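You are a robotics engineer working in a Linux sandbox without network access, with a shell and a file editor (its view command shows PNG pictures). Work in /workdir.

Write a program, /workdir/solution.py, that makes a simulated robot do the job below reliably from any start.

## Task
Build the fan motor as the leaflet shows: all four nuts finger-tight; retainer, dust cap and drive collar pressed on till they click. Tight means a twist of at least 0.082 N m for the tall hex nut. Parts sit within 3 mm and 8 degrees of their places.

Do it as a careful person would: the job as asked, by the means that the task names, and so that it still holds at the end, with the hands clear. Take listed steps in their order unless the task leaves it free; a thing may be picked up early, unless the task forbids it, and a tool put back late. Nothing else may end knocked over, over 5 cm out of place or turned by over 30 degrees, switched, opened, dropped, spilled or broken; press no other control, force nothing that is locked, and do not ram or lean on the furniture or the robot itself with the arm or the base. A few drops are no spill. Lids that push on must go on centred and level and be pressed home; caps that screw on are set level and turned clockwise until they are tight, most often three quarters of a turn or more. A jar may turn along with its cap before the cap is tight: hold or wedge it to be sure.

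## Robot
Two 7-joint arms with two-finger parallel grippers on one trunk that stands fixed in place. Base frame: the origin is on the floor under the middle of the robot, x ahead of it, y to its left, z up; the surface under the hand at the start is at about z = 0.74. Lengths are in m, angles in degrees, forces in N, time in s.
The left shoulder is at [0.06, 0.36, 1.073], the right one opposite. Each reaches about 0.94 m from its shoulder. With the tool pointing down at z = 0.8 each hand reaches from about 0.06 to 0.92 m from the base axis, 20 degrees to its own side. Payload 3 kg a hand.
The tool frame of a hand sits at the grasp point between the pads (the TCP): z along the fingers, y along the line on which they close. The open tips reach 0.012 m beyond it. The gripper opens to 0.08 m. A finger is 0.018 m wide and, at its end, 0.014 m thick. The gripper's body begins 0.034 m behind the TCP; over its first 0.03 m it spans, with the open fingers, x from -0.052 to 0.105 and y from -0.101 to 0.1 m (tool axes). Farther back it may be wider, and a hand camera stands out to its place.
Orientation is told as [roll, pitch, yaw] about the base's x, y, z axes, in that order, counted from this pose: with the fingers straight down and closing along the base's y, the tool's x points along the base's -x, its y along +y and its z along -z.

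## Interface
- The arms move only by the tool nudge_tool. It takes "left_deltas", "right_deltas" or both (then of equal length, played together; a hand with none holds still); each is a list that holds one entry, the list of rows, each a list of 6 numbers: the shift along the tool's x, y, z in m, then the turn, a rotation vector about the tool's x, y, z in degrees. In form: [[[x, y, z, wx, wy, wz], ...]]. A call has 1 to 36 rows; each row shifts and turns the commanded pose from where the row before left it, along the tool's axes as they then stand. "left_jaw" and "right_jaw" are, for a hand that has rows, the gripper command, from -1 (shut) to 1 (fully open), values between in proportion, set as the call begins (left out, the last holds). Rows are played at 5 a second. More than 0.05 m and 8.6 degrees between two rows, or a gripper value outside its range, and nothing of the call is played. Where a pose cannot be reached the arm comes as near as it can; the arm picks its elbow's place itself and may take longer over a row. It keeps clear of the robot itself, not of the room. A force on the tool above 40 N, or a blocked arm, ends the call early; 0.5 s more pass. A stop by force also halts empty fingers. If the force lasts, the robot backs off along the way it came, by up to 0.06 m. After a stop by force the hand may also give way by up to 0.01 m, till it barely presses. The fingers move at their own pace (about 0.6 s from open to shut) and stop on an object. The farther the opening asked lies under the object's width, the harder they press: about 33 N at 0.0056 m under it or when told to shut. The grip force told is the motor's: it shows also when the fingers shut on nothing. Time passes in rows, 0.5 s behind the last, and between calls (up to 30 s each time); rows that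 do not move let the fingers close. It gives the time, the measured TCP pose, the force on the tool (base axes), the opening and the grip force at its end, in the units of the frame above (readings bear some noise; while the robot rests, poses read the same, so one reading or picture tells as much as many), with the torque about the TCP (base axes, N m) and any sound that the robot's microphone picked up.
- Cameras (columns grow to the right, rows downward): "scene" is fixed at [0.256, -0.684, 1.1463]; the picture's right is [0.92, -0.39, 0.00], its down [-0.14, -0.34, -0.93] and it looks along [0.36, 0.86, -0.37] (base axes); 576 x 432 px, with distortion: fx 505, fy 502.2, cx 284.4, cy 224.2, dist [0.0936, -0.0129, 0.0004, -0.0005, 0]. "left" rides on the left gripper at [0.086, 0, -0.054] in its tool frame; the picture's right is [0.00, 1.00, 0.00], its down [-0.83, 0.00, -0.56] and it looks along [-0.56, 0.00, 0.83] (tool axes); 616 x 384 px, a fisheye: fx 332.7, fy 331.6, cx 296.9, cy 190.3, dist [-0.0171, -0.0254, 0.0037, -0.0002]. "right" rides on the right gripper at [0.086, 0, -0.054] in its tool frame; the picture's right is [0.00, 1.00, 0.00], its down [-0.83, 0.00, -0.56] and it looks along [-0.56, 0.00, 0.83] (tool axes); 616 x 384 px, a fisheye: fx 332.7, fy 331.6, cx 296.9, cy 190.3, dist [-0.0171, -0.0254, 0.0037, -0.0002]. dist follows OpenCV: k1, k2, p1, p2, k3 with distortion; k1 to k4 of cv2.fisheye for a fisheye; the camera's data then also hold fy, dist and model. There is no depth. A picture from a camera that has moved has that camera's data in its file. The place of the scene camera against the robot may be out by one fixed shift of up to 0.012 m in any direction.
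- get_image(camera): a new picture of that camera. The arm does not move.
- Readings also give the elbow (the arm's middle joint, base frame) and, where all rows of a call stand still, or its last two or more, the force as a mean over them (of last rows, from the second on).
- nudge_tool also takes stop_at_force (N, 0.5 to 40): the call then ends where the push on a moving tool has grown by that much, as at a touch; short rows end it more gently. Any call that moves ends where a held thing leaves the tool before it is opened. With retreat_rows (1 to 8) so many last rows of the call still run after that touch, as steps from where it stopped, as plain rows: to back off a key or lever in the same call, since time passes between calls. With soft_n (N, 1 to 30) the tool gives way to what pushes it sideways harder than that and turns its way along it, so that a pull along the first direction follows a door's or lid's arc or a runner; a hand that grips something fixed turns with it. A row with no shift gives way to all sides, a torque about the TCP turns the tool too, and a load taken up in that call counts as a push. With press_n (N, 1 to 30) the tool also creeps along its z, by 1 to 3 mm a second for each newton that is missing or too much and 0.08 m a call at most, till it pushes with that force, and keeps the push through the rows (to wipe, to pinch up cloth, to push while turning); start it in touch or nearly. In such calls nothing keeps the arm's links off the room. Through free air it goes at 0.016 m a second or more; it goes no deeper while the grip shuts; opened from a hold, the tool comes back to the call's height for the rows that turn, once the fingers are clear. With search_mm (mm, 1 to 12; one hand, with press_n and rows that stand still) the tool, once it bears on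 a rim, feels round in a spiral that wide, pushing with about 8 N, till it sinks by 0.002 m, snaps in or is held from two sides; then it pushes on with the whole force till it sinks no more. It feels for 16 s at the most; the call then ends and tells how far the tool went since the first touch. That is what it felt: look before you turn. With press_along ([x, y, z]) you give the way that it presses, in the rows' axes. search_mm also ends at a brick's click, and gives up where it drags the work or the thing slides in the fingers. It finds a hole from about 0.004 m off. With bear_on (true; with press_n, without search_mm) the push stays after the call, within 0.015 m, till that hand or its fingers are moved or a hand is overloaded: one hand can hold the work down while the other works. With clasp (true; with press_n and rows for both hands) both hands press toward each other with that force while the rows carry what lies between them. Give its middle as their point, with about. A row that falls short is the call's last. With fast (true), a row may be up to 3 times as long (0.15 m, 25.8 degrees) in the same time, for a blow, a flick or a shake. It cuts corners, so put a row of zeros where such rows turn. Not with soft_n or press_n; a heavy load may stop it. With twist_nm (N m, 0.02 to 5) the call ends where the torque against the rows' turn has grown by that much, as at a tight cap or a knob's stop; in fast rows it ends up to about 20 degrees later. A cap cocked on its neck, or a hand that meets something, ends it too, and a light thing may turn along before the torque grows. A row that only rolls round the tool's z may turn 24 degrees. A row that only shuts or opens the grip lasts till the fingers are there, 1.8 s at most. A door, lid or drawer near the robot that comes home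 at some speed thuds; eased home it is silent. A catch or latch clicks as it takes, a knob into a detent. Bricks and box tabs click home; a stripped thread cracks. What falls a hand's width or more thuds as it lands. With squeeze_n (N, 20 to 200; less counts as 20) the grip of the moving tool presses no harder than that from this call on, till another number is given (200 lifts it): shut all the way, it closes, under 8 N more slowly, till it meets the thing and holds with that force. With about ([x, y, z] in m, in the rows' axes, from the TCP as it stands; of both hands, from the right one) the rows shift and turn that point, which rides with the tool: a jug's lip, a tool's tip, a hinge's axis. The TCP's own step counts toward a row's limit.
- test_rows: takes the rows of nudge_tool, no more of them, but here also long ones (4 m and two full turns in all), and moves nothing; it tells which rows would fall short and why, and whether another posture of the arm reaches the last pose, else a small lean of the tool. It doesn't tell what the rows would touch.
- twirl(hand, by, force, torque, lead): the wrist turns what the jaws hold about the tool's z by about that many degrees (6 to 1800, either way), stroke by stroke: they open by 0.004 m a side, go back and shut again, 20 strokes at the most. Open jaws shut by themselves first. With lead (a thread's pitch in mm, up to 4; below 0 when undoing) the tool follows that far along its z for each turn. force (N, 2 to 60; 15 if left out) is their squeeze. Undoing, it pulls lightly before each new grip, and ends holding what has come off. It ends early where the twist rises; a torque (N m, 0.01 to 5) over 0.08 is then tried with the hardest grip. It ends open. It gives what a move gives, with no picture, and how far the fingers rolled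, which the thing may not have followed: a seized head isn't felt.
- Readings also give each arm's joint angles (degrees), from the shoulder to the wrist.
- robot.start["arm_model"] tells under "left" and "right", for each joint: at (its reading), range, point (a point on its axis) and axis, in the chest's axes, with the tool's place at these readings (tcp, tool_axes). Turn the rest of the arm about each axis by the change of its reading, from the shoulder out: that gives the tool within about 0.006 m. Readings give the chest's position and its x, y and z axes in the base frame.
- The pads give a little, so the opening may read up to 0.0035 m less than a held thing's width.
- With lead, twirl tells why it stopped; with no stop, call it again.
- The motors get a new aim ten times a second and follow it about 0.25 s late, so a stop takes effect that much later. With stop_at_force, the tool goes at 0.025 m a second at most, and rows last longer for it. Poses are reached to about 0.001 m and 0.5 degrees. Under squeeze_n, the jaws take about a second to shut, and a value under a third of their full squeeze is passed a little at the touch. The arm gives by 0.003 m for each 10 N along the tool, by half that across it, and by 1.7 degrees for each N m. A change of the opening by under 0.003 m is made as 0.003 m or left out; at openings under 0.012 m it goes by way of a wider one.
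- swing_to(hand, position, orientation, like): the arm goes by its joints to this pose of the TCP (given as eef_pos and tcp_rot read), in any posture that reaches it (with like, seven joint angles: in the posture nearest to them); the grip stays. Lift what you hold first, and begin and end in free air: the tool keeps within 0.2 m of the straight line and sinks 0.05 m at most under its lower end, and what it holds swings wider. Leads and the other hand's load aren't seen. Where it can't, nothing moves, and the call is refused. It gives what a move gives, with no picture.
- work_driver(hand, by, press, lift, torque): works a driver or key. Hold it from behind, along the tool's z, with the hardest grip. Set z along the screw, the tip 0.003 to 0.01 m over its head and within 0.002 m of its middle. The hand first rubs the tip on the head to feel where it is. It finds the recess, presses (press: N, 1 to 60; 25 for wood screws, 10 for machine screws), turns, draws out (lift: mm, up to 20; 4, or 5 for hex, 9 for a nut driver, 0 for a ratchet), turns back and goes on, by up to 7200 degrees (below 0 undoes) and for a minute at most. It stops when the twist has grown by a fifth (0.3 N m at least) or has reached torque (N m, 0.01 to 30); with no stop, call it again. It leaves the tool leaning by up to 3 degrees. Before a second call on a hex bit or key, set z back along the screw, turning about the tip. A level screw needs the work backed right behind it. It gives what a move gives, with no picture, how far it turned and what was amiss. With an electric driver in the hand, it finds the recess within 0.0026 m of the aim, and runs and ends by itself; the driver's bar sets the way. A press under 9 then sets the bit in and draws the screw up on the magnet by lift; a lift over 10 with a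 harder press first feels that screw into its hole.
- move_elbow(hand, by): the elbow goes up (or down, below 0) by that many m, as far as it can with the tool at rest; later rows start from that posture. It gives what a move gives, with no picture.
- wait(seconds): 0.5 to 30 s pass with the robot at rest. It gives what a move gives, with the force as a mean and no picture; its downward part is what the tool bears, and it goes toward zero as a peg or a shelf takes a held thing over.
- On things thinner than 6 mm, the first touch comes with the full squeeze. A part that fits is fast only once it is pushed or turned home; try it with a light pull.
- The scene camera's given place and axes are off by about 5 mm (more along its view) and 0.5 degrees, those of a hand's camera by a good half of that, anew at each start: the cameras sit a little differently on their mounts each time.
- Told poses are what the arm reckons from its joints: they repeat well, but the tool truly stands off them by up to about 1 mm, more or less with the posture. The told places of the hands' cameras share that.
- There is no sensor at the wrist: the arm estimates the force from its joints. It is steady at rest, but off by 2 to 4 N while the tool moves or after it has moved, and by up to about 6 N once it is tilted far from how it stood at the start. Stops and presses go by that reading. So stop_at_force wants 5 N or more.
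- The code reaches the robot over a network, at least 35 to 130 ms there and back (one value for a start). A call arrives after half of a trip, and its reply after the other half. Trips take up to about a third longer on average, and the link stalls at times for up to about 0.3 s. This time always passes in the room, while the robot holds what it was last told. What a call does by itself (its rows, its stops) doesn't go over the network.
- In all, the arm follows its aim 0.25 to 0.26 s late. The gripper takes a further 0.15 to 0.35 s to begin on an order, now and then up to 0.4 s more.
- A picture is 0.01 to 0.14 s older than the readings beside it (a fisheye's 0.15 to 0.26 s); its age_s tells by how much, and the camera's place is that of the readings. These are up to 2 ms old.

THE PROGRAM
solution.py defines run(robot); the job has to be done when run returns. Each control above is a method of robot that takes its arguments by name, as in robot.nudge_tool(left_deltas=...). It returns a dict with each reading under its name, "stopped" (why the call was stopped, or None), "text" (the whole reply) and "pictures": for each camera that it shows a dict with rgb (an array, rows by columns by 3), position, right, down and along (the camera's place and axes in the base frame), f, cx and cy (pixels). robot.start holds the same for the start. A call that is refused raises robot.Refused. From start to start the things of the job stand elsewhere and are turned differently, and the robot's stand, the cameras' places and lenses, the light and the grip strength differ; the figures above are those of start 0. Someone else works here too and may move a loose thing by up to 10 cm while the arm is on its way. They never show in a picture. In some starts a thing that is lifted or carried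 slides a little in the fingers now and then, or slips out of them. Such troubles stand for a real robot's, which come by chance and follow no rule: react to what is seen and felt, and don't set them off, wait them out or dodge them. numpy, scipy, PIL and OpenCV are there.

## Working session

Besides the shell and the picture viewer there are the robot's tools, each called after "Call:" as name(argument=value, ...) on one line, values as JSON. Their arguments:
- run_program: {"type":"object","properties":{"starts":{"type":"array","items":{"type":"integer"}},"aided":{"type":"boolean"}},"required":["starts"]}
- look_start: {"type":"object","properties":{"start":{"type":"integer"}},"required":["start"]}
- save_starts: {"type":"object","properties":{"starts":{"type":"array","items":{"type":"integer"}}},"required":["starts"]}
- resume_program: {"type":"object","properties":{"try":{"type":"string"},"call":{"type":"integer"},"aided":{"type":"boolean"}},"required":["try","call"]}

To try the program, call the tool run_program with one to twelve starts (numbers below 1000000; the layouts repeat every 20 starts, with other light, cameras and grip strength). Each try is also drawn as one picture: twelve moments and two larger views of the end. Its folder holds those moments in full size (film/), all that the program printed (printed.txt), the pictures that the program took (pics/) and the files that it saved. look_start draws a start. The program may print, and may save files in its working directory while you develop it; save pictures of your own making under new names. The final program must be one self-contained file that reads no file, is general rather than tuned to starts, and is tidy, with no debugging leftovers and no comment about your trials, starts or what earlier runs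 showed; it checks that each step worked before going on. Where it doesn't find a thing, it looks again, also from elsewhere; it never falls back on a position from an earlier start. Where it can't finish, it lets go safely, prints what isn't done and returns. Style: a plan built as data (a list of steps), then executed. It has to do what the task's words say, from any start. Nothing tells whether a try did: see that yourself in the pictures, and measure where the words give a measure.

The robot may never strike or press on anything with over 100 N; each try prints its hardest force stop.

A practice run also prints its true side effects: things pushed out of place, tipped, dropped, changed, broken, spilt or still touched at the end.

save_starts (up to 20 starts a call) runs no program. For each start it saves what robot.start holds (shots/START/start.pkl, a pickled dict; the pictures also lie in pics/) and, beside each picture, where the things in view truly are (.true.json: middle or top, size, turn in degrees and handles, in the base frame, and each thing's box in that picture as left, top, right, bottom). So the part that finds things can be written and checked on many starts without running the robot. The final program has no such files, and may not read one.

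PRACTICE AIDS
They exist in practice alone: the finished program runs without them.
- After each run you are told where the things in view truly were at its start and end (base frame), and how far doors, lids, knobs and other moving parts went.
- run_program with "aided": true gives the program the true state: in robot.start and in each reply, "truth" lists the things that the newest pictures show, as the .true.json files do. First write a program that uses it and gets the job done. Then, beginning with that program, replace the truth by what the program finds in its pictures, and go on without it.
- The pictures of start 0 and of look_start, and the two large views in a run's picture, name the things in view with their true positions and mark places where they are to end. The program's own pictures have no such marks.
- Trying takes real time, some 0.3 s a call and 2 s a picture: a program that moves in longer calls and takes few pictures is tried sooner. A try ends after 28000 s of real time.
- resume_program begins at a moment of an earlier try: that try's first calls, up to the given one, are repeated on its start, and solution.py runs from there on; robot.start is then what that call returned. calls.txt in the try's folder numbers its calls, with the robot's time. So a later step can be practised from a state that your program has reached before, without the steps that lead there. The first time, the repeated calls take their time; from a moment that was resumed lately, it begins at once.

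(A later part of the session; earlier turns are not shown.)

```bash
cd /workdir; cat src/e_bench.py src/f_room.py
```

```text
# ---------------------------------------------------------------- the bench: what lies where

MAP_CORNER, MAP_SIZE = np.array([150.0, -700.0]), (950, 1500)  # maps have cells of 1 mm
MAT_THICKNESS, PEG_HEIGHT = 8.0, 7.5
WOOD = np.float32([0.48, -0.15])
SIZE_GROUPS = [["base"], ["stator", "bell"], ["rotor"], ["retainer", "cap"], ["felt ring", "washer", "collar"],
               ["bush", "spacer", "sleeve", "nut"]]


def cells(points):
    return tuple(np.clip(np.round(points[..., k] - MAP_CORNER[k]).astype(int), 0, MAP_SIZE[k] - 1) for k in (0, 1))


def stamp(chart, points, value, margin=0):
    """Raise the chart to value wherever the outline of these points covers it."""
    hull = cv2.convexHull(np.int32(cells(points)[::-1]).T.copy())
    x, y, width, height = cv2.boundingRect(hull)
    left, top = max(x - margin, 0), max(y - margin, 0)
    window = chart[top:y + height + margin, left:x + width + margin]
    cover = cv2.dilate(cv2.fillConvexPoly(np.zeros(window.shape, np.uint8), hull - (left, top), 1), disc(margin)) > 0
    window[cover] = np.maximum(window[cover], value)


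def patch_sizes(mask):
    """For each cell of a mask, the area of the patch that it belongs to."""
    _, labels, stats, _ = cv2.connectedComponentsWithStats(mask.astype(np.uint8))
    return stats[labels, cv2.CC_STAT_AREA] * (labels > 0)


def largest(mask, radius):
    """The largest patch of a mask, without what is too thin for this radius."""
    sizes = patch_sizes(cv2.morphologyEx(mask.astype(np.uint8), cv2.MORPH_OPEN, disc(radius)))
    return sizes == max(sizes.max(), 1)


def plan_view(views, images, z):
    """The views' images laid on level z as one map, the steepest view counting most; NaN where none sees it."""
    x, y = np.indices(MAP_SIZE)[:, ::5, ::5] + 2.0
    points = np.dstack([x + MAP_CORNER[0], y + MAP_CORNER[1], np.full(x.shape, z)])
    total, weights = 0.0, 0.0
    for view, image in zip(views, images):
        pixels = view.project(points)
        clear = view.holds(pixels, 8) & (pixels[..., 1] < view.centre[1] + 0.25 * view.focal[1])
        weight = np.float32(clear * np.maximum(unit(view.camera.p - points)[..., 2], 0) ** 12)
        pixels, weight = (cv2.resize(chart, MAP_SIZE[::-1]) for chart in (np.float32(pixels), weight))
        total, weights = total + weight[..., None] * np.atleast_3d(sample(image, pixels)), weights + weight[..., None]
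    return total / np.where(weights > 0, weights, np.nan)


def find_mat(views, z):
    """The middle of the mat's top with its long side along y, and its half sizes; None if it isn't in sight."""
    colours = plan_view(views, [view.colours for view in views], z)
    green = np.argwhere(largest((np.hypot(colours[..., 0], colours[..., 1]) < 0.2) & (colours[..., 2] > -0.9), 6))
    if len(green) < 50000:
        return None
    R = turn(z=wrap(cv2.minAreaRect(np.float32(green))[2], 90))
    limits = []
    for along in np.int32(np.round((green + MAP_CORNER) @ R[:2, :2])).T:
        counts = np.bincount(along - along.min())
        limits.append(along.min() + np.flatnonzero(counts > np.median(counts) / 2)[[0, -1]])
    return Pose(R @ [*np.mean(limits, 1), z], R), np.ptp(limits, 1) / 2 + 0.5


def colour_match(views, part):
    """How well (0 to 1) the pictures show the part's colour where it should be."""
    shares = []
    for view in views:
        inside = view.cover([Body(part.prisms[:1], part.pose)]) > 0
        off = np.linalg.norm((view.colours[inside] - part.kind.colour) / (0.15, 0.15, 0.65), axis=1)
        shares.append(np.sum(off < 1) / (len(off) + 1))
    return min(1.0, np.mean(shares) / 0.12)


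def fit_loose(views, part, others=()):
    """Fit a part that rests on the bench; give the share of its edges that is met."""
    if min(part.pose.tilt, abs(part.pose.tilt - part.kind.lying)) > 3:
        return fit(views, part, (4, 4, 2, 4, 4, 8), others, reaches=(5, 4, 3, 2, 1.5))
    resting = part.pose
    share = fit(views, part, (4, 4, 0.5, 0.02, 0.02, 8), others, reaches=(5, 4, 3, 2, 1.5))
    fit(views, part, (4, 4, 0.02, 0.02, 0.02, 8), others, reaches=(2, 1.5), guess=resting)
    return share


class Bench:
    """The mat, the loose parts, and a map of how high everything else stands."""

    def __init__(self, mat, half):
        self.mat, self.half, self.parts = mat, half, []
        self.fixed = np.zeros(MAP_SIZE, np.float32)
        self.stale = True  # whether something is no longer where it was seen

    def remove(self, part):
        """Forget a part that was taken; a peg that it stood on stays."""
        self.parts.remove(part)
        if part.pose.tilt < 4 and part.pose.p[2] > self.mat.p[2] + PEG_HEIGHT / 2:
            stamp(self.fixed, part.pose.p[None], part.pose.p[2] + 12, 10)

    def inset(self, points):
        """How far inside the mat's edge these points lie."""
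        return (self.half - np.abs(self.mat.into(points)[..., :2])).min(-1)

    def outward(self, point):
        """The heading from the mat toward its nearest edge."""
        local = self.mat.into(point)[:2]
        axis = (self.half - np.abs(local)).argmin()
        return heading(self.mat.R[:, axis] * np.sign(local[axis]))

    def oddness(self, views, lift):
        """Maps of how little each cell, at this lift above the mat, looks like mat or wood, and of the table."""
        colours = plan_view(views, [view.colours for view in views], self.mat.p[2] + lift)
        inset = self.inset(np.dstack([*(np.indices(MAP_SIZE) + MAP_CORNER[:, None, None]), np.zeros(MAP_SIZE)]))
        chroma, light, edge = colours[..., :2], np.nan_to_num(colours[..., 2]), 5 + lift
        woody = np.clip(chroma @ WOOD / (WOOD @ WOOD), np.where(inset < -edge, 0.9, -0.15), np.where(inset > edge, 0.15, 1.1))
        odd = np.nan_to_num(np.linalg.norm(chroma - woody[..., None] * WOOD, axis=-1) / 0.16, nan=1)
        dark = cv2.morphologyEx(light, cv2.MORPH_BLACKHAT, np.ones((21, 21), np.uint8)) / 0.5 - 0.4
        odd = np.clip(np.maximum(odd, dark), 0, 1).astype(np.float32)
        top = np.argwhere(largest(odd < 0.5, 5))
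        near, (right, left) = np.percentile(top[:, 0], 0.05), np.percentile(top[:, 1], [0.05, 99.95])
        table = np.zeros(MAP_SIZE, bool)
        table[int(near):, int(right):int(left) + 1] = True
        return odd * table, inset

    @staticmethod
    def spots(odd, name):
        """The likeliest places on the map for a part of this name."""
        prism = KINDS[name].prisms[0]
        radius, bore = prism.limits.max(), max([r for x, y, r in prism.holes if x == y == 0], default=0)
        distance = np.hypot(*(np.indices((2 * int(radius) + 13,) * 2) - int(radius) - 6))
        inner, outer = (distance >= bore) & (distance < radius), (distance > radius + 1) & (distance < radius + 6)
        response, places = cv2.filter2D(odd, -1, np.float32(inner / inner.sum() - 0.8 * outer / outer.sum())), []
        while len(places) < 25 and response.max() > 0.25:
            i, j = np.unravel_index(response.argmax(), MAP_SIZE)
            cv2.circle(response, (int(j), int(i)), int(1.3 * radius + 2), 0, -1)
            places.append(MAP_CORNER + (i, j))
        return places

    def stances(self, name, spot, upright):
        """The poses in which a part might rest with its middle over this spot."""
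        kind, point = KINDS[name], vec(*spot)
        inset, radius = self.inset(point), Part(name, Pose()).radius
        floors = [0.0] * bool(inset > -5) + [-MAT_THICKNESS] * bool(inset < 5)
        if upright:
            floors += [PEG_HEIGHT] * (name in ("washer", "bell"))
            turns = [turn(z=yaw) for yaw in np.arange(0, kind.period or 1, 10 if radius < 20 else 4)]
        elif name == "rotor":  # it rests on its body and on the far end of its shaft, either of which may be off the mat
            ways, floors = [turn(z=way) for way in range(0, 360, 8)], [0.0, -MAT_THICKNESS]
            turns = [way @ turn(y=kind.lying + 6.5 * (int(inset > 0) - int(self.inset(point + 77 * way[:, 0]) > 0))) for way in ways]
        elif kind.lying:
            turns = [turn(z=self.outward(point) + way) @ turn(y=kind.lying) @ turn(z=30) for way in range(-90, 90, 15)]
        else:
            way, floors = self.outward(point), [-MAT_THICKNESS] * bool(abs(inset) < radius)
            turns = [turn(z=way) @ turn(y=tilt) @ turn(z=yaw) for yaw in np.arange(0, kind.period or 1, 10)
                     for tilt in np.degrees(np.arcsin(np.minimum(MAT_THICKNESS / radius / np.array([1.8, 1.4, 1.1]), 0.8)))]
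        return [Part(name, Pose(R=R)).resting(spot, self.mat.p[2] + floor) for R in turns for floor in floors]

    def bears(self, part):
        """Whether the part could rest as it is: neither sunk in the mat nor afloat beside it."""
        heights, insets = part.corners[:, 2] - self.mat.p[2], self.inset(part.corners)
        return not ((heights < -4) & (insets > 4)).any() and (heights.min() < -4 or self.inset(part.middle) > -4)

    def try_part(self, views, name, spot, upright, eyes):
        """The parts that fit the pictures best at this spot."""
        point = vec(*spot, self.mat.p[2] + KINDS[name].middle)
        views = sorted((view for view in views if view.shows(point)), key=lambda view: np.linalg.norm(view.camera.p - point))[:eyes]
        parts = [Part(name, pose) for pose in self.stances(name, spot, upright)]
        if not views or not parts or colour_match(views, parts[len(parts) // 2]) < 0.1:
            return []
        shifts = grid(6 + parts[0].radius / 10, 1)
        scores = [sweep(views[:2], part, shifts) for part in parts]
        parts = [parts[k] for k in np.argsort(scores)[-4:]]
        for part in parts:
            part.score = fit_loose(views, part) * colour_match(views, part) * self.bears(part)
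        return parts

    def survey(self, views, wanted, known=(), eyes=3):
        """Find the wanted parts (a count for each name); whatever else stands out is an obstacle."""
        (low, inset), (high, _) = self.oddness(views, 6), self.oddness(views, 30)
        wanted, taken, self.parts, self.stale = dict(wanted), np.zeros(MAP_SIZE, np.float32), [], False
        for body in known:
            stamp(taken, body.corners, 1, 4)
        near, clutter = inset > -170, patch_sizes((low > 0.55) & (inset < -20)) > 6000
        for group in SIZE_GROUPS:
            found = []
            for upright, enough in ((True, 0.72), (False, 0.4)):
                for name in (name for name in group if wanted.get(name)):
                    chart = (high if upright and KINDS[name].middle > 20 else low) * (1 - taken) * near
                    spots = self.spots(chart if upright or name == "rotor" else chart * ~clutter, name)
                    found += [part for spot in spots for part in self.try_part(views, name, spot, upright, eyes)]
                for part in sorted(found, key=lambda part: -part.score):
                    spot = cells(part.middle)
                    if part.score > max(enough, 0.58 * clutter[spot]) and wanted[part.name] and not taken[spot]:
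                        wanted[part.name] -= 1
                        self.parts.append(part)
                        for prism in part.prisms:
                            stamp(taken, part.pose.out(prism.corners), 1, 4 if part.radius < 15 else 8)
        explained = plan_view(views, [view.cover([*known, *self.parts], 3) for view in views], self.mat.p[2] + 6)[..., 0] > 0.1
        rest = cv2.dilate(cv2.morphologyEx(np.uint8((low > 0.55) & ~explained), cv2.MORPH_OPEN, disc(1)), disc(2))
        rest |= cv2.morphologyEx(np.uint8(patch_sizes(rest) > 20000), cv2.MORPH_CLOSE, disc(20))  # what parts hide of a big thing
        slopes = np.minimum(8 + 2.2 * cv2.distanceTransform(rest, cv2.DIST_L2, 5), np.where(patch_sizes(rest) < 4000, 26, 280))
        self.fixed = np.float32(self.mat.p[2] - MAT_THICKNESS * (inset < -1) + rest * slopes)
# ---------------------------------------------------------------- room for the hand, and ways to hold a part

def skin_points(x0, x1, y0, y1, z0, z1, step=5):
    """Points all over the faces of a box."""
    ticks = [np.linspace(a, b, int(abs(b - a) / step) + 2) for a, b in ((x0, x1), (y0, y1), (z0, z1))]
    points = np.stack(np.meshgrid(*ticks), -1).reshape(-1, 3)
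    return points[((points == points.min(0)) | (points == points.max(0))).any(1)]


PALM = np.vstack([skin_points(*limits) for limits in (
    (-21, 21, -102, 102, -55, -34, 8), (-27, 27, -102, 102, -112, -55, 8), (-56, -20, -17, 17, -86, -45, 8),
    (78, 112, -15, 15, -92, -49, 8), (25, 85, -7, 7, -100, -70, 8), (-46, 46, -46, 46, -260, -115, 12))])


@lru_cache
def finger_points(opening):
    return np.vstack([skin_points(*np.c_[shape.corners.min(0), shape.corners.max(0)].ravel(), 4)
                      for shape in finger_shapes(opening)])


class Room:
    """How high the bench is built up everywhere, with the margins that fingers, palm and travel need."""

    def __init__(self, fixed, bodies):
        self.heights = fixed.copy()
        for body in bodies:
            for prism in body.prisms:
                corners = body.pose.out(prism.corners)
                stamp(self.heights, corners, corners[:, 2].max(), 3 if np.ptp(body.corners[:, 2]) > 100 else 0)
        self.for_fingers = cv2.dilate(self.heights, disc(2)) + 0.8
        self.for_palm = cv2.dilate(self.heights, disc(7)) + 5

    def gap(self, pose, opening):
        """How far the hand could sink from this pose."""
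        clouds = (pose.out(finger_points(round(opening))), self.for_fingers), (pose.out(PALM), self.for_palm)
        return min((points[:, 2] - chart[cells(points)]).min() for points, chart in clouds)

    def hides(self, point, eye):
        line = point + np.outer(np.arange(4, 100, 2), unit(eye - point))
        return (self.heights[cells(line)] > line[:, 2]).any()

    def travel_height(self, path, opening, load):
        """The height of the TCP at which hand and load pass well over everything along the path."""
        chart = cv2.dilate(self.heights, np.ones((41, 41), np.uint8)) + 16
        cloud = np.vstack([PALM, finger_points(round(opening)), *([load.corners] if load else [])])
        clouds = [(pose.p[2], pose.out(cloud)) for pose in path]
        return max(z + (chart[cells(points)] - points[:, 2]).max() for z, points in clouds)


@dataclass
class Grasp:
    pose: Pose
    width: float
    opening: float
    proper: bool    # whether the part is then held as it has to be for fitting
    uprights: bool  # whether it can then be set down standing
    cost: float


def plumb_lean(load):
    """The lean of the tool at which the part held is upright."""
    return np.degrees(np.arctan2(load.pose.R[0, 2], -load.pose.R[2, 2]))


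def upright_leans(load):
    """The leans of the tool at which the part held can be let go on the mat and will stand, the safest first."""
    exact, spare = plumb_lean(load), 0 if load.name == "rotor" else 18 if load.radius < 6.5 else 27
    leans = []
    for lean in exact - np.sign(exact) * np.arange(0, min(spare, abs(exact)) + 1, 3):
        up = tool(0, lean)[2]
        floor, drop = (load.corners @ up).min(), 0.5 if load.name == "rotor" else 2.5
        if (PALM @ up).min() > floor + 6 and (finger_points(0) @ up).min() > floor + 1 - drop:
            leans.append(lean)
    return leans


def grasps(part, room, proper, usable):
    """The ways to take a part that leave room for the hand: the proper ones, or else any that will move it."""
    kind, tilt = part.kind, part.pose.tilt
    if proper and tilt > 4:
        return
    if kind.period == 90 or proper and kind.period:
        yaws = part.pose.yaw + np.arange(0, 360, kind.period)
    else:
        yaws = np.arange(0, 360, 10) if tilt <= 4 else heading(part.pose.R[:, 2]) + np.array([0, 180])
    holds = [(kind.tips + 4 if tilt < 60 else kind.middle, kind.width)]
    if part.name == "rotor" and tilt >= 60:
        holds = [(kind.middle, 2 * part.radius), (70, kind.width), (90, kind.width)]
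    leans, slides = ([0], [0]) if proper else (range(-30, 55, 5), (0, -3, 3, -6, 6))
    for (height, width), yaw, lean in product(holds, yaws, leans):
        R, prism = tool(yaw, lean), next(prism for prism in part.prisms[::-1] if abs(2 * prism.limits.min() - width) < 1)
        middle = Pose(part.pose.out([0, 0, height]) - R @ (0, 0, 8), R)
        if not usable(middle) or room.gap(middle, width) < -16:
            continue
        for slide, play in product(slides, (14, 7)):
            opening, start = min(80.0, width + play + 2 * (part.name == "nut")), middle.moved(slide * tool(yaw)[:, 0])
            lift = max(0, -room.gap(start, opening) - 0.8 * (kind.tips < 1))  # for a thin part, the tips touch down
            pose = start.moved(vec(z=lift))
            load = Part(part.name, pose.inverse() * part.pose)
            axis = load.pose.out(np.outer(np.arange(prism.z0, prism.z1, 0.25), UP))
            depths = axis[(np.abs(axis[:, 0]) < 8.5) & (axis[:, 2] < TIP - 0.5) & (axis[:, 2] > -10), 2]
            if len(depths) < 10 or depths.min() > TIP - 2.5 or proper and lift > 0.3 + max(0, -kind.tips):
                continue
            cost = (14 - play) / 2 + max(0, 4 - room.gap(pose.moved(vec(z=12)), opening + 6) / 3)
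            choices = proper or len(upright_leans(load))
            if not proper:
                cost += abs(lean) / 6 + abs(slide) / 2 + 2 * max(0, depths.min() - 7) + max(0, 6 - len(depths) / 4)
                cost += -0.7 * choices if choices else 60
                cost += abs(wrap(yaw - part.pose.yaw, kind.period)) / 5 if kind.period and tilt <= 4 else 0
            yield Grasp(pose, width, opening, proper, bool(choices), cost)
            if tilt <= 4:
                break
```

```bash
cd /workdir; cat src/g_motor.py
```

```text
# ---------------------------------------------------------------- the leaflet, and the motor as far as it is built

@dataclass
class Step:
    """One part to put on. Heights are those of the part's foot above the foot of the base."""
    name: str
    seat: float           # where it ends
    gates: tuple = ()     # where it enters a hole or goes over a stud
    at: tuple = (0, 0)
    on_shaft: bool = False
    drop: float = 0.0     # where it is let go to slide home, if the hand can't follow it all the way
    finish: str = ""      # "click" or "screw"


PLAN = [
    Step("bush", 4.8, (9.0,)),
    Step("felt ring", 8.6, (18.7,), drop=10.3),
    Step("retainer", 11.2, (18.7,), finish="click"),
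    Step("stator", 15.5, (STUD_TOP - 8.3,)),
    Step("rotor", 5.0, (28.5, 21.3, 18.6)),
    Step("washer", 42.1, on_shaft=True, drop=69),
    Step("spacer", 45.8, on_shaft=True, drop=63),
    *[Step("sleeve", 41.6, (STUD_TOP,), at, drop=59) for at in STUDS],
    Step("bell", 60.7, (STUD_TOP,), on_shaft=True, drop=67),
    *[Step("nut", 65.15, (STUD_TOP,), at, finish="screw") for at in STUDS],
    Step("bush", 65.7, (69.5,), on_shaft=True),
    Step("felt ring", 69.4, (79.5,), on_shaft=True, drop=71.3),
    Step("cap", 72.2, on_shaft=True, finish="click"),
    Step("collar", 83.6, on_shaft=True, finish="click"),
]
SHAFT_TOP = 5.0 + SHAFT_LENGTH


class Motor:
    def __init__(self, pose):
        self.pose, self.floor, self.built = pose, pose.p[2], []
        self.stand = pose  # where it stood when the hands' postures were settled; it creeps a little from there

    def has(self, name):
        return any(step.name == name for step in self.built)

    @property
    def wanted(self):
        """How many parts of each name are still to go on."""
        return Counter(step.name for step in PLAN[len(self.built):])

    def part(self, step):
        return Part(step.name, self.pose * Pose([*step.at, step.seat]))

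    @property
    def body(self):
        prisms = list(KINDS["base"].prisms)
        for step in self.built:
            prisms += [prism.moved(*step.at, step.seat, show=step.name in ("stator", "bell")) for prism in KINDS[step.name].prisms]
        return Body(prisms, self.pose)

    @property
    def top(self):
        return SHAFT_TOP if self.has("rotor") else STUD_TOP

    def locate(self, view, others=()):
        """The base is loose, so find it afresh in this view; tell whether it was there."""
        for reach in (0, 12):
            body = self.body
            sweep([view], body, grid(reach, 1), others)
            guess = Pose([*body.pose.p[:2], self.floor], turn(z=body.pose.yaw))
            share = fit([view], body, (5, 5, 0.02, 0.02, 0.02, 2), others, reaches=(6, 4, 3, 2, 1.5), guess=guess)
            log('motor', round(share, 2), body.pose.p, round(body.pose.yaw, 2))  #DBG
            if share > 0.45:
                self.pose = Pose(body.pose.p, turn(z=wrap(body.pose.yaw)))
                return True
        return False

    def search(self, view, others=()):
        """Find the motor after it has been moved; tell whether it was found."""
        last = self.pose
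        tries = [Body(self.body.prisms, Pose(self.pose.p, turn(z=self.pose.yaw + spin))) for spin in range(-90, 90, 5)]
        scores = [max(sweep([view], body, grid(reach, step), others) for reach, step in ((110, 2.5), (3, 0.6))) for body in tries]
        self.pose = tries[np.argmax(scores)].pose
        found = self.locate(view, others)
        self.pose = self.stand = self.pose if found else last
        return found

    def find_shaft(self, view, others=()):
        """Where the top of the shaft is, in the motor's axes: it leans until the bell holds it. None if it isn't seen."""
        end = Body([tube(3.95, -14, 0, show="ts")], self.pose * Pose([0, 0, SHAFT_TOP]))
        sweep([view], end, grid(3 if self.has("bell") else 9, 0.4), others)
        x, y, _ = self.pose.into(end.pose.p)
        end.pose = self.pose * Pose([x, y, SHAFT_TOP], turn(*np.degrees([-y, x]) / SHAFT_LENGTH))
        share = fit([view], end, (1, 1, 0.03, 0.5, 0.5, 0.01), others)
        log('shaft', round(share, 2), self.pose.into(end.pose.p)); show('shaft', view, [end], others, 50)  #DBG
        return self.pose.into(end.pose.p) if share > 0.35 else None

    def find_part(self, view, step):
        """The step's part on the motor, at whatever height it has come to rest; None if it isn't there."""
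        part, others = self.part(step), [self.body]
        if step.name == "rotor":
            return None if self.find_shaft(view) is None else part
        found, yaws = [], (0, 15, 30, 45) if step.name == "nut" else (0,)
        for highest, yaw in product((1.5, max(step.drop, *step.gates, step.seat + 3) - step.seat), yaws):
            trial = Part(step.name, Pose(part.pose.p, turn(z=yaw) @ part.pose.R))
            sweep([view], trial, np.outer(np.arange(-1, highest, 0.25), UP), others)
            found.append((fit([view], trial, (0.3, 0.3, 3, 0.5, 0.5, 10 if step.name == "nut" else 0.5), others), trial))
        share, part = max(found, key=lambda pair: pair[0])
        log('find', step.name, [round(float(s), 2) for s, _ in found], self.pose.into(part.pose.p), round(part.pose.yaw, 1)); show('find', view, [part], others)  #DBG
        return part if share > 0.5 else None
```

```bash
cd /workdir; sed -n 1,300p src/h_fitter.py
```

```text
# ---------------------------------------------------------------- the work

MAT_LEVEL = 748.0  # about; the cameras measure it
PECKS = [(0, 0), (0.7, 0), (-0.7, 0), (0, 0.7), (0, -0.7), *circle(1.3, 8)]
NUT_STROKE = 0.8 / 6  # how far a sixth of a turn takes a nut down
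NUT_FREE_STROKES = 32  # so many leave a nut still loose
NUT_OPENING, NUT_TIPS, NUT_SINK, NUT_SQUEEZE = 21, 73.0, 6.8, 28


class Fitter:
    def __init__(self, robot):
        self.hands = [Hand(robot, name) for name in ("left", "right")]
        self.bench = self.motor = None

    # ------------------------------------------------------------ moving about

    def room(self, without=None):
        return Room(self.bench.fixed, [self.motor.body, *(part for part in self.bench.parts if part is not without)])

    def make_way(self, hand):
        """Send the other hand home."""
        for other in self.hands:
            if other is not hand and np.linalg.norm(other.aim.p - other.home.p) > 30:
                self.travel(other, other.home)

    def reaches(self, hand, pose):
        self.make_way(hand)
        return hand.reaches(pose)

    @staticmethod
    def go_freely(hand, *goals, **options):
        if not hand.go(*goals, **options):
            raise Trouble(f"the {hand.name} arm was stopped on its way: {hand.reply['stopped']}")

    def cross(self, hand, goal, opening=None):
        """Go up and across till the hand is over the goal."""
        start, turned = hand.aim, np.abs(np.subtract(hand.angles(hand.aim), hand.angles(goal))).max()
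        count = int(max(np.linalg.norm((goal.p - start.p)[:2]) / 30, turned / 7.5)) + 1
        path = [hand.between(start, goal, share) for share in np.linspace(0, 1, count + 1)]
        if self.motor:
            height = self.room().travel_height(path, max(hand.opening, opening or 0), hand.load)
        else:
            height = MAT_LEVEL + 140
        path = [Pose([*pose.p[:2], max(height, pose.p[2])], pose.R) for pose in path]
        if path[0].p[2] > start.p[2] + 1:
            self.go_freely(hand, path[0], pace=20)
        self.go_freely(hand, *path[1:], pace=45, opening=opening)

    def travel(self, hand, goal, opening=None):
        """Go up, across and down to the goal, once the other hand is out of the way."""
        if goal is not hand.home:
            self.make_way(hand)
        self.cross(hand, goal, opening)
        if hand.twisted or np.linalg.norm((hand.pose.p - goal.p)[:2]) > 6:
            log('UNTWIST', hand.name, hand.read('joint angles'), hand.pose.p - goal.p)  #DBG
            self.cross(hand, hand.home)
            hand.untwist()
            self.cross(hand, goal)
            log('untwisted', hand.read('joint angles'), hand.pose.p - goal.p)  #DBG
        self.go_freely(hand, goal, pace=20, rest=2)
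        if np.linalg.norm(hand.pose.p - goal.p) > 1.3:
            hand.take_stock()
            hand.go(goal, rest=2)

    def clear_height(self, hand):
        """How high above the mat the TCP has to be for the hand and its load to clear the motor."""
        return self.motor.top + 12 + (hand.load.pose.p[2] if hand.load else TIP)

    def rise(self, hand, height):
        """Go straight up till the TCP is this high above the mat."""
        hand.shift(vec(z=max(0, self.bench.mat.p[2] + height - hand.aim.p[2])), pace=10, rest=3)

    # ------------------------------------------------------------ finding things

    def find_bench(self):
        views = []
        for ahead, height in ((470, 1050), (380, 1100), (580, 1100)):
            for hand in self.hands:
                self.travel(hand, Pose([ahead, 50 + 200 * hand.side, height], tool(0)), opening=20)
                views.append(hand.look())
                hand.mat_colour = views[-1].greenest()
            mat = find_mat(views, MAT_LEVEL)
            if mat:
                self.bench = Bench(*mat)
                return
        raise Trouble("the mat is not in sight")

    def photograph(self, yaw):
        """Pictures from all over the mat."""
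        mat, (deep, wide), views = self.bench.mat, self.bench.half, []
        for hand in sorted(self.hands, key=lambda hand: -np.linalg.norm(hand.aim.p - hand.home.p)):
            lanes = [y for y in np.linspace(50 - wide, wide - 50, 5) if (mat.out([0, y, 0])[1] > 0) == (hand.side > 0)]
            for k, y in enumerate(sorted(lanes, key=lambda y: y * hand.side)):
                for x, lean in ((90, 20), (200, 10), (290, 0))[::-1 if k % 2 else 1]:
                    self.travel(hand, Pose(mat.out([x - deep, y, 152]), tool(yaw, lean)), opening=20)
                    views.append(hand.look())
        return views

    def calibrate(self, hand, part):
        """Learn how the camera sits on the hand, and where the part truly is, by looking at it from all sides."""
        bearing, views, places = heading(part.pose.p - hand.shoulder), [], []
        for twist, lean, height in ((0, 0, 152), (95, 0, 112), (95, 25, 117), (0, -20, 122), (0, 0, 112), (-95, 0, 112), (-95, 25, 117)):
            goal = Pose([*part.pose.p[:2], MAT_LEVEL + height], tool(bearing + twist, lean))
            if views:
                hand.go(hand.between(hand.aim, goal, 0.5), goal, rest=3)
            else:
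                self.travel(hand, goal)
            views.append(hand.look())
            seen = Part(part.name, part.pose)
            sweep(views[-1:], seen, grid(16, 1))
            fit(views[-1:], seen, (8, 8, 8, 0.05, 0.05, 3), reaches=(8, 6, 4, 3, 2))
            places.append(seen.pose.p)
        equations = np.vstack([np.c_[np.eye(3), -view.tcp.R] for view in views])
        place, shift = np.linalg.lstsq(equations, np.concatenate(places), rcond=None)[0].reshape(2, 3)
        part.pose, hand.mount = Pose(place, turn(z=seen.pose.yaw)), hand.mount.moved(shift)
        share = fit(views, part, (20, 20, 20, 0.2, 0.2, 5), reaches=(8, 6, 4, 3, 2, 1.5, 1.5), mount=(3, 3, 3, 0.3, 0.3, 0.3))
        log('calibrate', hand.name, part.name, round(share, 2), ps(part.pose), shift, ps(hand.told_mount.inverse() * hand.mount))  #DBG
        if share < 0.5:
            raise Trouble(f"the {hand.name} camera can't make out the {part.name}")

    def prepare(self):
        """Find the mat and the base, calibrate the cameras, and find the parts."""
        self.find_bench()
        views = []
        for yaw in (0, 50, -50):
            views += self.photograph(yaw)
            self.bench = Bench(*(find_mat(views, MAT_LEVEL) or (self.bench.mat, self.bench.half)))
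            self.bench.survey(views, {"base": 1, "bell": 1}, eyes=1)
            landmarks = self.bench.parts
            if landmarks and landmarks[0].name == "base":
                break
        else:
            raise Trouble("the base is not in sight")
        base, levels = landmarks[0], []
        for hand in sorted(self.hands, key=lambda hand: -np.linalg.norm(base.pose.p - hand.shoulder)):
            landmark = base if np.linalg.norm((base.pose.p - hand.shoulder)[:2]) < 760 else landmarks[-1]
            self.calibrate(hand, landmark)
            levels.append(landmark.pose.p[2] - PEG_HEIGHT * (landmark.pose.p[2] > MAT_LEVEL + PEG_HEIGHT / 2))
        self.motor = Motor(Pose(base.pose.p, turn(z=wrap(base.pose.yaw, 180))))
        self.bench = Bench(*find_mat(views, np.mean(levels)))
        self.take_inventory(views)

    def close_views(self, part):
        """Pictures of a part from close by and from several sides."""
        hand, room, views = min(self.hands, key=lambda hand: np.linalg.norm(part.middle - hand.shoulder)), self.room(), []
        bearing = heading(part.middle - hand.shoulder)
        for twist in (-70, 0, 70):
            for lean, short in ((0, 0), (-25, 40), (-30, 90)):
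                pose = Pose(part.middle + turn(z=bearing) @ (-short, 0, 60), tool(bearing + twist, lean))
                pose = pose.moved(vec(z=max(0, 15 - room.gap(pose, 40))))
                if hand.may_reach(pose) and self.reaches(hand, pose):
                    self.travel(hand, pose.moved(vec(z=35)), opening=40)
                    hand.go(pose, pace=5, rest=3, stop_at_force=10)
                    views.append(hand.look())
                    break
        return views

    def take_inventory(self, views):
        """Find the parts that are still needed; those that are tipped, unclear or on the mat's edge get a closer look."""
        wanted, visited = self.motor.wanted, []
        self.bench.survey(views, wanted, [self.motor.body])
        for _ in range(3):
            doubtful = [part for part in self.bench.parts
                        if (part.pose.tilt > 2 or part.score < 0.6 or abs(self.bench.inset(part.middle)) < part.radius)
                        and all(np.linalg.norm(part.middle - place) > 25 for place in visited)]
            if not doubtful:
                break
            log('doubtful', [(p.name, p.middle.round().tolist(), round(p.pose.tilt), round(heading(p.pose.R[:, 2])), round(p.score, 2)) for p in doubtful])  #DBG
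            visited += [part.middle for part in doubtful]
            views = views + [view for part in doubtful for view in self.close_views(part)]
            self.bench.survey(views, wanted, [self.motor.body])
            log('after', [(p.name, p.middle.round().tolist(), round(p.pose.tilt), round(heading(p.pose.R[:, 2])), round(p.score, 2)) for p in self.bench.parts if min(np.linalg.norm(p.middle - v) for v in visited) < 25])  #DBG
        log('inventory', wanted - Counter(p.name for p in self.bench.parts), '; '.join('%s %d,%d,%d /%d %.2f' % (p.name, *p.middle.round(), p.pose.tilt, p.score) for p in self.bench.parts)); keep('survey', (views, self.bench, self.motor))  #DBG

    # ------------------------------------------------------------ taking and putting down

    def fitting_yaw(self, hand, step):
        """The tool's yaw for a step; for a nut, the one at which a stroke begins. None if the hand can't do it."""
        stand = self.motor.stand
        if step.finish == "screw":
            spoke = wrap(stand.yaw + heading(step.at), 180)
            strokes = [(spoke + half + 30, spoke + half - 30) for half in (0, 180)]
        else:
            strokes = [(wrap(stand.yaw, 90),)]
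        for yaws in strokes:
            if all(hand.may_reach(Pose(stand.out([*step.at, 60]), tool(yaw)), 778, 153) for yaw in yaws):
                return yaws[0] + wrap(self.motor.pose.yaw - stand.yaw)
        return None

    def fitters(self, step):
        return [hand for hand in self.hands if self.fitting_yaw(hand, step) is not None]

    def ways_to_take(self, part, step, proper):
        """Pairs of hand and grasp, the best first."""
        hands, room, motor, ways = self.fitters(step) if proper else self.hands, self.room(without=part), self.motor.body, []

        def usable(pose):
            eye = pose.out(hands[0].mount.p) + vec(z=55)
            return any(hand.may_reach(pose) for hand in hands) and not motor.hides(part.middle[None], eye, -5)[0]

        for grasp in grasps(part, room, proper, usable):
            for hand in (hand for hand in hands if hand.may_reach(grasp.pose)):
                effort = abs(hand.angles(grasp.pose)[0]) / 50 + max(0, hand.stretch(grasp.pose) - 740) / 15
                effort += 10 * room.hides(part.middle, grasp.pose.out(hand.mount.p))
                ways.append((grasp.cost + effort + np.linalg.norm(hand.aim.p - part.pose.p) / 300, hand, grasp))
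        return [(hand, grasp) for _, hand, grasp in sorted(ways, key=lambda way: way[0])]

    def choose(self, step):
        """A part for the step with a hand and a grasp for it. Parts near the motor go first, while it is low."""
        parts = [part for part in self.bench.parts if part.name == step.name]
        parts.sort(key=lambda part: (part.score < 0.55, np.linalg.norm(part.pose.p - self.motor.pose.p)))
        for part, proper in product(parts, (True, False)):
            for hand, grasp in self.ways_to_take(part, step, proper)[:25]:
                if self.reaches(hand, grasp.pose):
                    return part, hand, grasp
        return None

    def fetch(self, step):
        """The hand that then holds a part for the step, upright and in the proper grasp."""
        survey_yaws = iter((0, 50, -50, 0))
        for _ in range(12):
            choice = self.choose(step)
            if choice:
                part, hand, grasp = choice
                log('CHOICE', part.name, part.middle, round(part.pose.tilt), hand.name, np.round(hand.angles(grasp.pose)), grasp.proper, round(grasp.cost, 1))  #DBG
                self.pick(hand, part, grasp)
                if hand.load and grasp.proper and hand.steady:
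                    return hand
                if hand.load:
                    self.put_down(hand, step)
            if not choice or self.bench.stale:
                yaw = next(survey_yaws, None)
                if yaw is None:
                    break
                self.take_inventory(self.photograph(yaw))
        raise Trouble(f"no {step.name} could be taken")

    def pick(self, hand, part, grasp):
        """Take the part, if it is still where it was seen."""
        def followed():
            spin = rotvec(part.pose.R @ planned.pose.R.T)[2] * (part.kind.period > 0 or part.pose.tilt > 4)
            return Pose(part.middle + turn(z=spin) @ (grasp.pose.p - planned.middle), turn(z=spin) @ grasp.pose.R)

        planned, others = Part(part.name, part.pose), [self.motor.body]
        self.travel(hand, grasp.pose.moved(vec(z=55)), grasp.opening)
        views = [hand.look()]
        sweep(views, part, grid(8, 0.7), others)
        score = fit_loose(views, part, others)
        log('hover', round(score, 2), part.middle - planned.middle, rotvec(part.pose.R @ planned.pose.R.T)); show(part.name + ' hover', views[0], [part], others)  #DBG
        self.bench.stale = score < 0.45
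        if self.bench.stale or np.linalg.norm(followed().p - grasp.pose.p) > 2.5 or abs(wrap(followed().yaw - grasp.pose.yaw)) > 5:
            return
        hand.go(followed().moved(vec(z=50)))
        arrived = hand.go(followed(), pace=5, stop_at_force=9) and np.linalg.norm(hand.pose.p - followed().p) < 4
        if not arrived:
            hand.missed.append(grasp.pose)
        else:
            hand.settle(followed(), tolerance=0.5, tries=2)
            views.append(hand.look())
            score = fit_loose(views[1:], Part(part.name, part.pose), others)
            fit_loose(views if part.pose.tilt > 3 else views[1:], part, others)
            log('down', round(score, 2), part.middle - planned.middle, hand.pose.into(part.pose.p))  #DBG
        if not arrived or score < 0.3:
            self.bench.stale = True
            hand.shift(vec(z=50), pace=10)
            return
        if np.linalg.norm((followed().p - hand.pose.p)[:2]) > 0.8:
            hand.settle(followed(), tolerance=0.5, tries=2)
        held = hand.pose.inverse() * part.pose
        hand.load, hand.width = Part(part.name, held.moved(vec(y=-held.out([0, 0, part.kind.middle])[1]))), grasp.width
        hand.origin = hand.pose, part
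        self.bench.remove(part)
        hand.jaws(grasp.width - 1.7 if part.name == "felt ring" else 0)
        hand.shift(vec(z=40), pace=8, rest=3)
        self.check_load(hand, hand.look(), leeway=1.2)

    @staticmethod
    def check_load(hand, view, leeway=0.9):
        """Measure how the part lies in the fingers; tell whether it is still as it was, for it may slide down or swing."""
        before, part, axes, pads = hand.carried, hand.carried, view.tcp.R, view.tcp.out([0, 0, 8])
        twist = 1 if part.kind.period else 0.01
        share = fit([view], part, (1, 1, 0.03, 0.3, 1, twist), axes=axes)
        slid = np.linalg.norm(part.pose.out(before.pose.into(pads)) - pads)
        hand.steady = share > 0.35 and slid < leeway
        log('load', part.name, round(share, 2), 'slid', round(slid, 2), view.tcp.into(part.pose.p), 'opening', round(hand.opening, 1), hand.read('finger_force'), hand.steady); show(part.name + ' load', view, [part])  #DBG
        for swing in range(-40, 41, 8):
            R = turn(*swing * axes[:, 1])
            other = Part(part.name, Pose(pads + R @ (before.pose.p - pads), R @ before.pose.R))
            sweep([view], other, np.outer(np.arange(0, -14, -0.4), UP))
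            score = fit([view], other, (0.4, 0.5, 0.4, 0.3, 4, twist), axes=axes) - 0.15 - abs(swing) / 200
            if score > share and np.linalg.norm(view.project(other.corners) - view.project(before.corners), axis=1).max() > 5.5:
                share, part, hand.steady = score, other, False
                log('REFIND', round(share, 2), swing, ps(view.tcp.inverse() * part.pose)); show('refind', view, [part]); keep('slide', (view, before))  #DBG
        if share > 0.3:
            hand.load = Part(part.name, view.tcp.inverse() * part.pose)
        elif hand.slack:
            hand.lose_load()
        return hand.steady

    def places_to_put(self, hand, step):
```

```bash
cd /workdir; sed -n 301,600p src/h_fitter.py
```

```text
        """Poses at which the load can be let go on the mat, each with the part as it will rest; the handiest first."""
        load, mat, room = hand.load, self.bench.mat, self.room()
        (yaw_now, lean_now), leans = hand.angles(hand.aim), upright_leans(load)
        lean = leans[0] if leans else plumb_lean(load) - np.sign(plumb_lean(load) - lean_now) * load.kind.lying
        free = cv2.dilate(room.heights, disc(26)) < mat.p[2] + 1
        takers = self.fitters(step) if leans else [hand]

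        def awkwardness(spot):
            own, *others = (max(0, np.linalg.norm((spot - one.shoulder)[:2]) - 660) for one in (hand, *takers))
            crowded = max(0, 130 - np.linalg.norm(spot - self.motor.pose.p)) + max(0, 30 - np.linalg.norm(spot - hand.origin[1].middle))
            return np.linalg.norm(spot - hand.aim.p) + 3 * (own + min(others, default=0) + crowded)

        for spot in sorted((spot for spot in mat.out(grid(400, 20)) if self.bench.inset(spot) > 45), key=awkwardness):
            for yaw in (yaw_now, 0, 45, -45, 90, -90, 180, 135, -135):
                turned = Part(load.name, Pose(R=tool(yaw, lean)) * load.pose)
                rested = Part(load.name, Pose(R=turn(z=turned.pose.yaw))) if leans else turned
                part, pose = Part(load.name, rested.resting(spot, mat.p[2])), turned.resting(spot, mat.p[2]) * load.pose.inverse()
                if not free[cells(part.corners)].all() or self.bench.inset(part.corners).min() < 10 or not hand.may_reach(pose, 780, 150):
                    continue
                lift = max(0, -room.gap(pose, hand.width + 10))
                if lift < 3:
                    yield pose.moved(vec(z=lift)), part
                    if leans and leans[0] < 45:
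                        break

    def put_down(self, hand, step):
        """Set the load down where it is easier to take, standing if the hand can turn it so far; else where it came from."""
        for pose, part in islice(self.places_to_put(hand, step), 60):
            if hand.reaches(pose):
                ways = self.ways_to_take(part, step, proper=part.pose.tilt < 4)
                if any(grasp.uprights and (taker is not hand or hand.reaches(grasp.pose)) for taker, grasp in ways[:4]):
                    break
        else:
            pose, part = hand.origin
        log('PUT', part.middle, round(part.pose.tilt), np.round(hand.angles(pose)))  #DBG
        self.travel(hand, pose.moved(vec(z=22)))
        if hand.go(pose.moved(vec(z=5)), pace=2.5, stop_at_force=6):
            hand.go(pose.moved(vec(z=-1)), pace=0.7, rest=1, stop_at_force=5)
        self.let_go(hand, 12)
        hand.shift(vec(z=40), pace=8)
        self.bench.parts.append(part)

    # ------------------------------------------------------------ putting a part on the motor

    def over(self, hand, step, at, height):
        """The pose of the hand that has the load's foot at this place of the motor."""
        yaw = self.fitting_yaw(hand, step)
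        if hand.load.kind.period == 90:
            yaw -= wrap(Pose(R=tool(yaw) @ hand.load.pose.R).yaw - yaw, 90)
        return Pose(self.motor.pose.out([*at, height]) - tool(yaw) @ hand.load.pose.p, tool(yaw))

    def foot(self, hand):
        return self.motor.pose.into(hand.carried.pose.p)

    def see_motor(self, hand):
        """A picture that shows the motor. If it has been moved, the hand follows it."""
        last, place = self.motor.pose, self.motor.pose.inverse() * hand.aim
        place.p[2] = max(place.p[2], self.clear_height(hand))
        for back in (20, 80, None):
            view = hand.look()
            if self.motor.locate(view, hand.carrying):
                return view
            show('no motor', view, [self.motor.body])  #DBG
            if back:
                self.motor.pose = last
                self.travel(hand, (last * place).moved(back * hand.aim.R[:, 0] + 90 * UP))
                self.bench.stale |= self.motor.search(hand.look(), hand.carrying)
                self.travel(hand, self.motor.pose * place)
        raise Trouble("the motor is not in sight")

    def peck(self, hand, step, at, gate, offsets):
        """Try the part gently on an opening, at one offset after the other; give the place where it sank in, or None."""
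        for offset in offsets:
            hand.settle(self.over(hand, step, np.add(at, offset), gate + 1.5))
            start = hand.aim
            hand.shift(vec(z=gate - 4 - self.foot(hand)[2]), pace=0.7, rest=2)
            log('peck', gate, np.array(offset), self.foot(hand) - [*at, gate], hand.force)  #DBG
            if self.foot(hand)[2] < gate - 2.5:
                return np.add(at, offset)
            hand.go(start, pace=1.5)
        return None

    def onto_shaft(self, hand, step, height):
        for attempt in range(5):
            view = self.see_motor(hand)
            if not self.check_load(hand, view):
                return False
            top = self.motor.find_shaft(view, [hand.carried])
            if top is not None:
                hand.go(self.over(hand, step, top[:2], SHAFT_TOP + 5), pace=10)
                if self.peck(hand, step, top[:2], SHAFT_TOP, PECKS[3 * max(0, attempt - 1):][:3]) is not None:
                    return True
            hand.go(self.over(hand, step, (0, 0), height + 6 * (top is None)), pace=10, rest=3)
        return False

    def insert(self, hand, step):
        """Take the load down onto the motor as far as the hand has to; tell whether it got there."""
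        shadow = hand.load.prisms[0].limits.min() + 7
        height = self.motor.top + max(12, step.on_shaft * 70 * shadow / (86 - shadow))
        self.travel(hand, self.over(hand, step, step.at, height))
        if step.on_shaft:
            if not self.onto_shaft(hand, step, height):
                return False
        elif self.check_load(hand, self.see_motor(hand)):
            hand.settle(self.over(hand, step, step.at, height - 5), tolerance=0.5, tries=2)
        else:
            return False
        at = step.at
        for gate in step.gates:
            if self.foot(hand)[2] > gate + 5:
                hand.go(self.over(hand, step, at, gate + 4), pace=2 if step.on_shaft else 5, rest=2, stop_at_force=9)
                if not self.check_load(hand, self.see_motor(hand)) or self.foot(hand)[2] > gate + 6:
                    return False
            at = self.peck(hand, step, at, gate, PECKS)
            if at is None:
                return False
        last = step.drop or step.seat
        if self.foot(hand)[2] > last + 9:
            hand.go(self.over(hand, step, at, last + 7), pace=2.5, stop_at_force=9)
        for _ in range(3):
            hand.go(self.over(hand, step, at, step.drop or step.seat - 2), pace=0.8, rest=1, stop_at_force=6)
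            log('lowered', self.foot(hand) - [*step.at, last], hand.force, bool(hand.reply['stopped']))  #DBG
            if self.foot(hand)[2] < last + {"": 1.5, "click": 3.5, "screw": 6.5}[step.finish]:
                break
        return True

    @staticmethod
    def bear_down(hand, force, unloaded):
        """Press straight down in small steps, yielding sideways, till the force is reached or something clicks."""
        for _ in range(12):
            push = hand.force - unloaded
            if push[2] > force or hand.clicked:
                break
            hand.shift(vec(*0.17 * push[:2], -np.clip(0.35 * (force - push[2]), 1, 2.3)), pace=0.9, rest=2)

    @staticmethod
    def ease(hand):
        hand.go(Pose(hand.pose.p, hand.aim.R), pace=2.5, rest=1)

    def let_go(self, hand, play):
        self.ease(hand)
        hand.load = None
        hand.jaws(min(80, hand.width + play))

    def inspect(self, hand, step):
        """How far above its seat the step's part rests; None if it isn't on the motor."""
        self.rise(hand, 137)
        part = self.motor.find_part(self.see_motor(hand), step)
        return None if part is None else self.motor.pose.into(part.pose.p)[2] - step.seat

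    def push_home(self, hand, step, gap, force):
        """Press the part down with the fingertips, astride the shaft or the stud."""
        top = max(step.seat + gap + max(prism.z1 for prism in KINDS[step.name].prisms), self.motor.top - 42)
        R = tool(self.fitting_yaw(hand, step))
        above = Pose(self.motor.pose.out([*step.at, top + TIP + 2]), R)
        hand.jaws(10.5 if self.motor.has("rotor") else 0)
        hand.settle(Pose([*above.p[:2], hand.aim.p[2]], R))
        if hand.go(above, pace=4, rest=2, stop_at_force=9):
            self.bear_down(hand, force, hand.force)
        self.ease(hand)

    # ------------------------------------------------------------ nuts

    @staticmethod
    def stroke(hand, angle, sink):
        """Turn the nut, bearing on it by `sink` mm so that the motor stays put, and go back for the next sixth of a turn.

        Tell whether the nut is tight: it then cams the jaws apart.
        """
        tight = False
        if sink:
            hand.go(rest=5, opening=0, squeeze_n=NUT_SQUEEZE)
            width = hand.opening
            hand.shift(-sink * UP, pace=1.7)
            for _ in range(2):
                hand.roll(angle / 2)
                tight = hand.opening > width + 0.6
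                log('stroke', round(angle), width, hand.opening, hand.force, hand.read('moment')[2], hand.read('finger_force'), tight)  #DBG
                if tight:
                    hand.roll(-6)
                    break
            hand.shift(sink * UP, pace=1.7)
        else:
            hand.roll(angle, wait=3, opening=0)
        hand.roll(0 if tight else -60, wait=3, opening=NUT_OPENING, squeeze_n=200)
        return tight

    def screw(self, hand, step):
        """Run the nut down and tighten it, a sixth of a turn at a time, as the shaft leaves no room for more."""
        if globals().get('NOSCREW'): return True  #DBG
        strokes = 0
        hand.jaws(NUT_OPENING)
        while strokes < 2 * NUT_FREE_STROKES:
            hand.go(Pose(self.motor.pose.out([*step.at, NUT_TIPS + TIP]), tool(self.fitting_yaw(hand, step))), rest=2)
            nut, yaw = self.motor.find_part(self.see_motor(hand), step), self.fitting_yaw(hand, step)
            if nut is None:
                return False
            gap, lag = self.motor.pose.into(nut.pose.p)[2] - step.seat, (yaw - nut.pose.yaw + 6) % 60 - 6
            hand.settle(Pose([*nut.pose.p[:2], self.motor.floor + NUT_TIPS + TIP], tool(yaw - lag)), tolerance=0.4, tries=2)
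            free = min(11, NUT_FREE_STROKES - strokes, int((gap - 0.5) / NUT_STROKE))
            log('NUT', strokes, round(gap, 2), round(lag, 1), free)  #DBG
            for sink in [2.4] if strokes == 0 else [0] * free if free > 1 else [NUT_SINK] * 3:
                if self.stroke(hand, 60 - lag, sink):
                    log('TIGHT', strokes + 1)  #DBG
                    return gap < 1.5
                strokes, lag = strokes + 1, 0
        return False

    # ------------------------------------------------------------ a step of the leaflet

    def set_on(self, step):
        """Fetch a part and set it on the motor; give the hand that did it, or None if the part had to be put down again."""
        hand = self.fetch(step)
        if not self.insert(hand, step):
            self.rise(hand, self.clear_height(hand))
            self.put_down(hand, step)
            return None
        if step.finish == "click":
            self.bear_down(hand, 33, hand.force * (1, 1, 0))
            log('pressed', self.foot(hand), hand.force, hand.clicked)  #DBG
        self.let_go(hand, 7)
        return hand

    def look_for(self, dropped, step):
        """Look for a part that has slipped. If it may have fallen into its place, give a hand that hovers there."""
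        self.take_inventory(self.photograph(0))
        loose = sum(part.name == step.name and part.score > 0.55 for part in self.bench.parts)
        if loose >= self.motor.wanted[step.name] or np.linalg.norm(self.motor.pose.into(dropped.pose.p)[:2] - step.at) > 12:
            return None
        hand = self.fitters(step)[0]
        self.travel(hand, Pose(self.motor.pose.out([*step.at, 137]), tool(self.fitting_yaw(hand, step))))
        return hand

    def carry_out(self, step):
        for _ in range(12 if self.fitters(step) else 0):
            for hand in self.hands:
                hand.clicked = False
            try:
                hand = self.set_on(step)
            except Dropped as slip:
                hand = self.look_for(slip.part, step)
            if hand is None:
                continue
            tight = step.finish != "screw" or self.screw(hand, step)
            gap = self.inspect(hand, step)
            if globals().get('NOSCREW') and step.name == 'nut' and gap: gap = 0  #DBG
            if gap is None:
                self.take_inventory(self.photograph(0))
                continue
            if not tight:
                raise Trouble("a nut could not be tightened")
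            if gap > 1.8 or step.finish == "click" and not hand.clicked:
                self.push_home(hand, step, gap, 33 if step.finish == "click" else 8)
                gap = self.inspect(hand, step)
            if gap is None or gap > 2.2:
                raise Trouble(f"the {step.name} does not go home")
            self.motor.built.append(step)
            return
        raise Trouble(f"the {step.name} could not be put on")

    def stand_clear(self):
        """Put down whatever is held and take both hands away."""
        for hand in sorted(self.hands, key=lambda hand: hand.load is None):
            with suppress(Trouble, hand.robot.Refused):
                if hand.load:
                    self.rise(hand, self.clear_height(hand))
                    self.put_down(hand, PLAN[len(self.motor.built)])
            with suppress(Trouble, hand.robot.Refused):
                self.travel(hand, hand.home)


def run(robot):
    fitter = Fitter(robot)
    try:
        fitter.prepare()
        for step in PLAN:
            if [s is step for s in PLAN].index(True) < len(fitter.motor.built): continue  #DBG
            if len(fitter.motor.built) >= globals().get('UNTIL', 99): break  #DBG
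            log('STEP', step.name, robot.n, max(h.reply['t'] for h in fitter.hands), time.strftime('%H:%M:%S')); checkpoint(fitter)  #DBG
            fitter.carry_out(step)
        print("The motor is built.")
    except (Trouble, robot.Refused) as trouble:
        done = len(fitter.motor.built) if fitter.motor else 0
        print(f"Stopped: {trouble}. Not done: {', '.join(step.name for step in PLAN[done:])}.")
    fitter.stand_clear()
```

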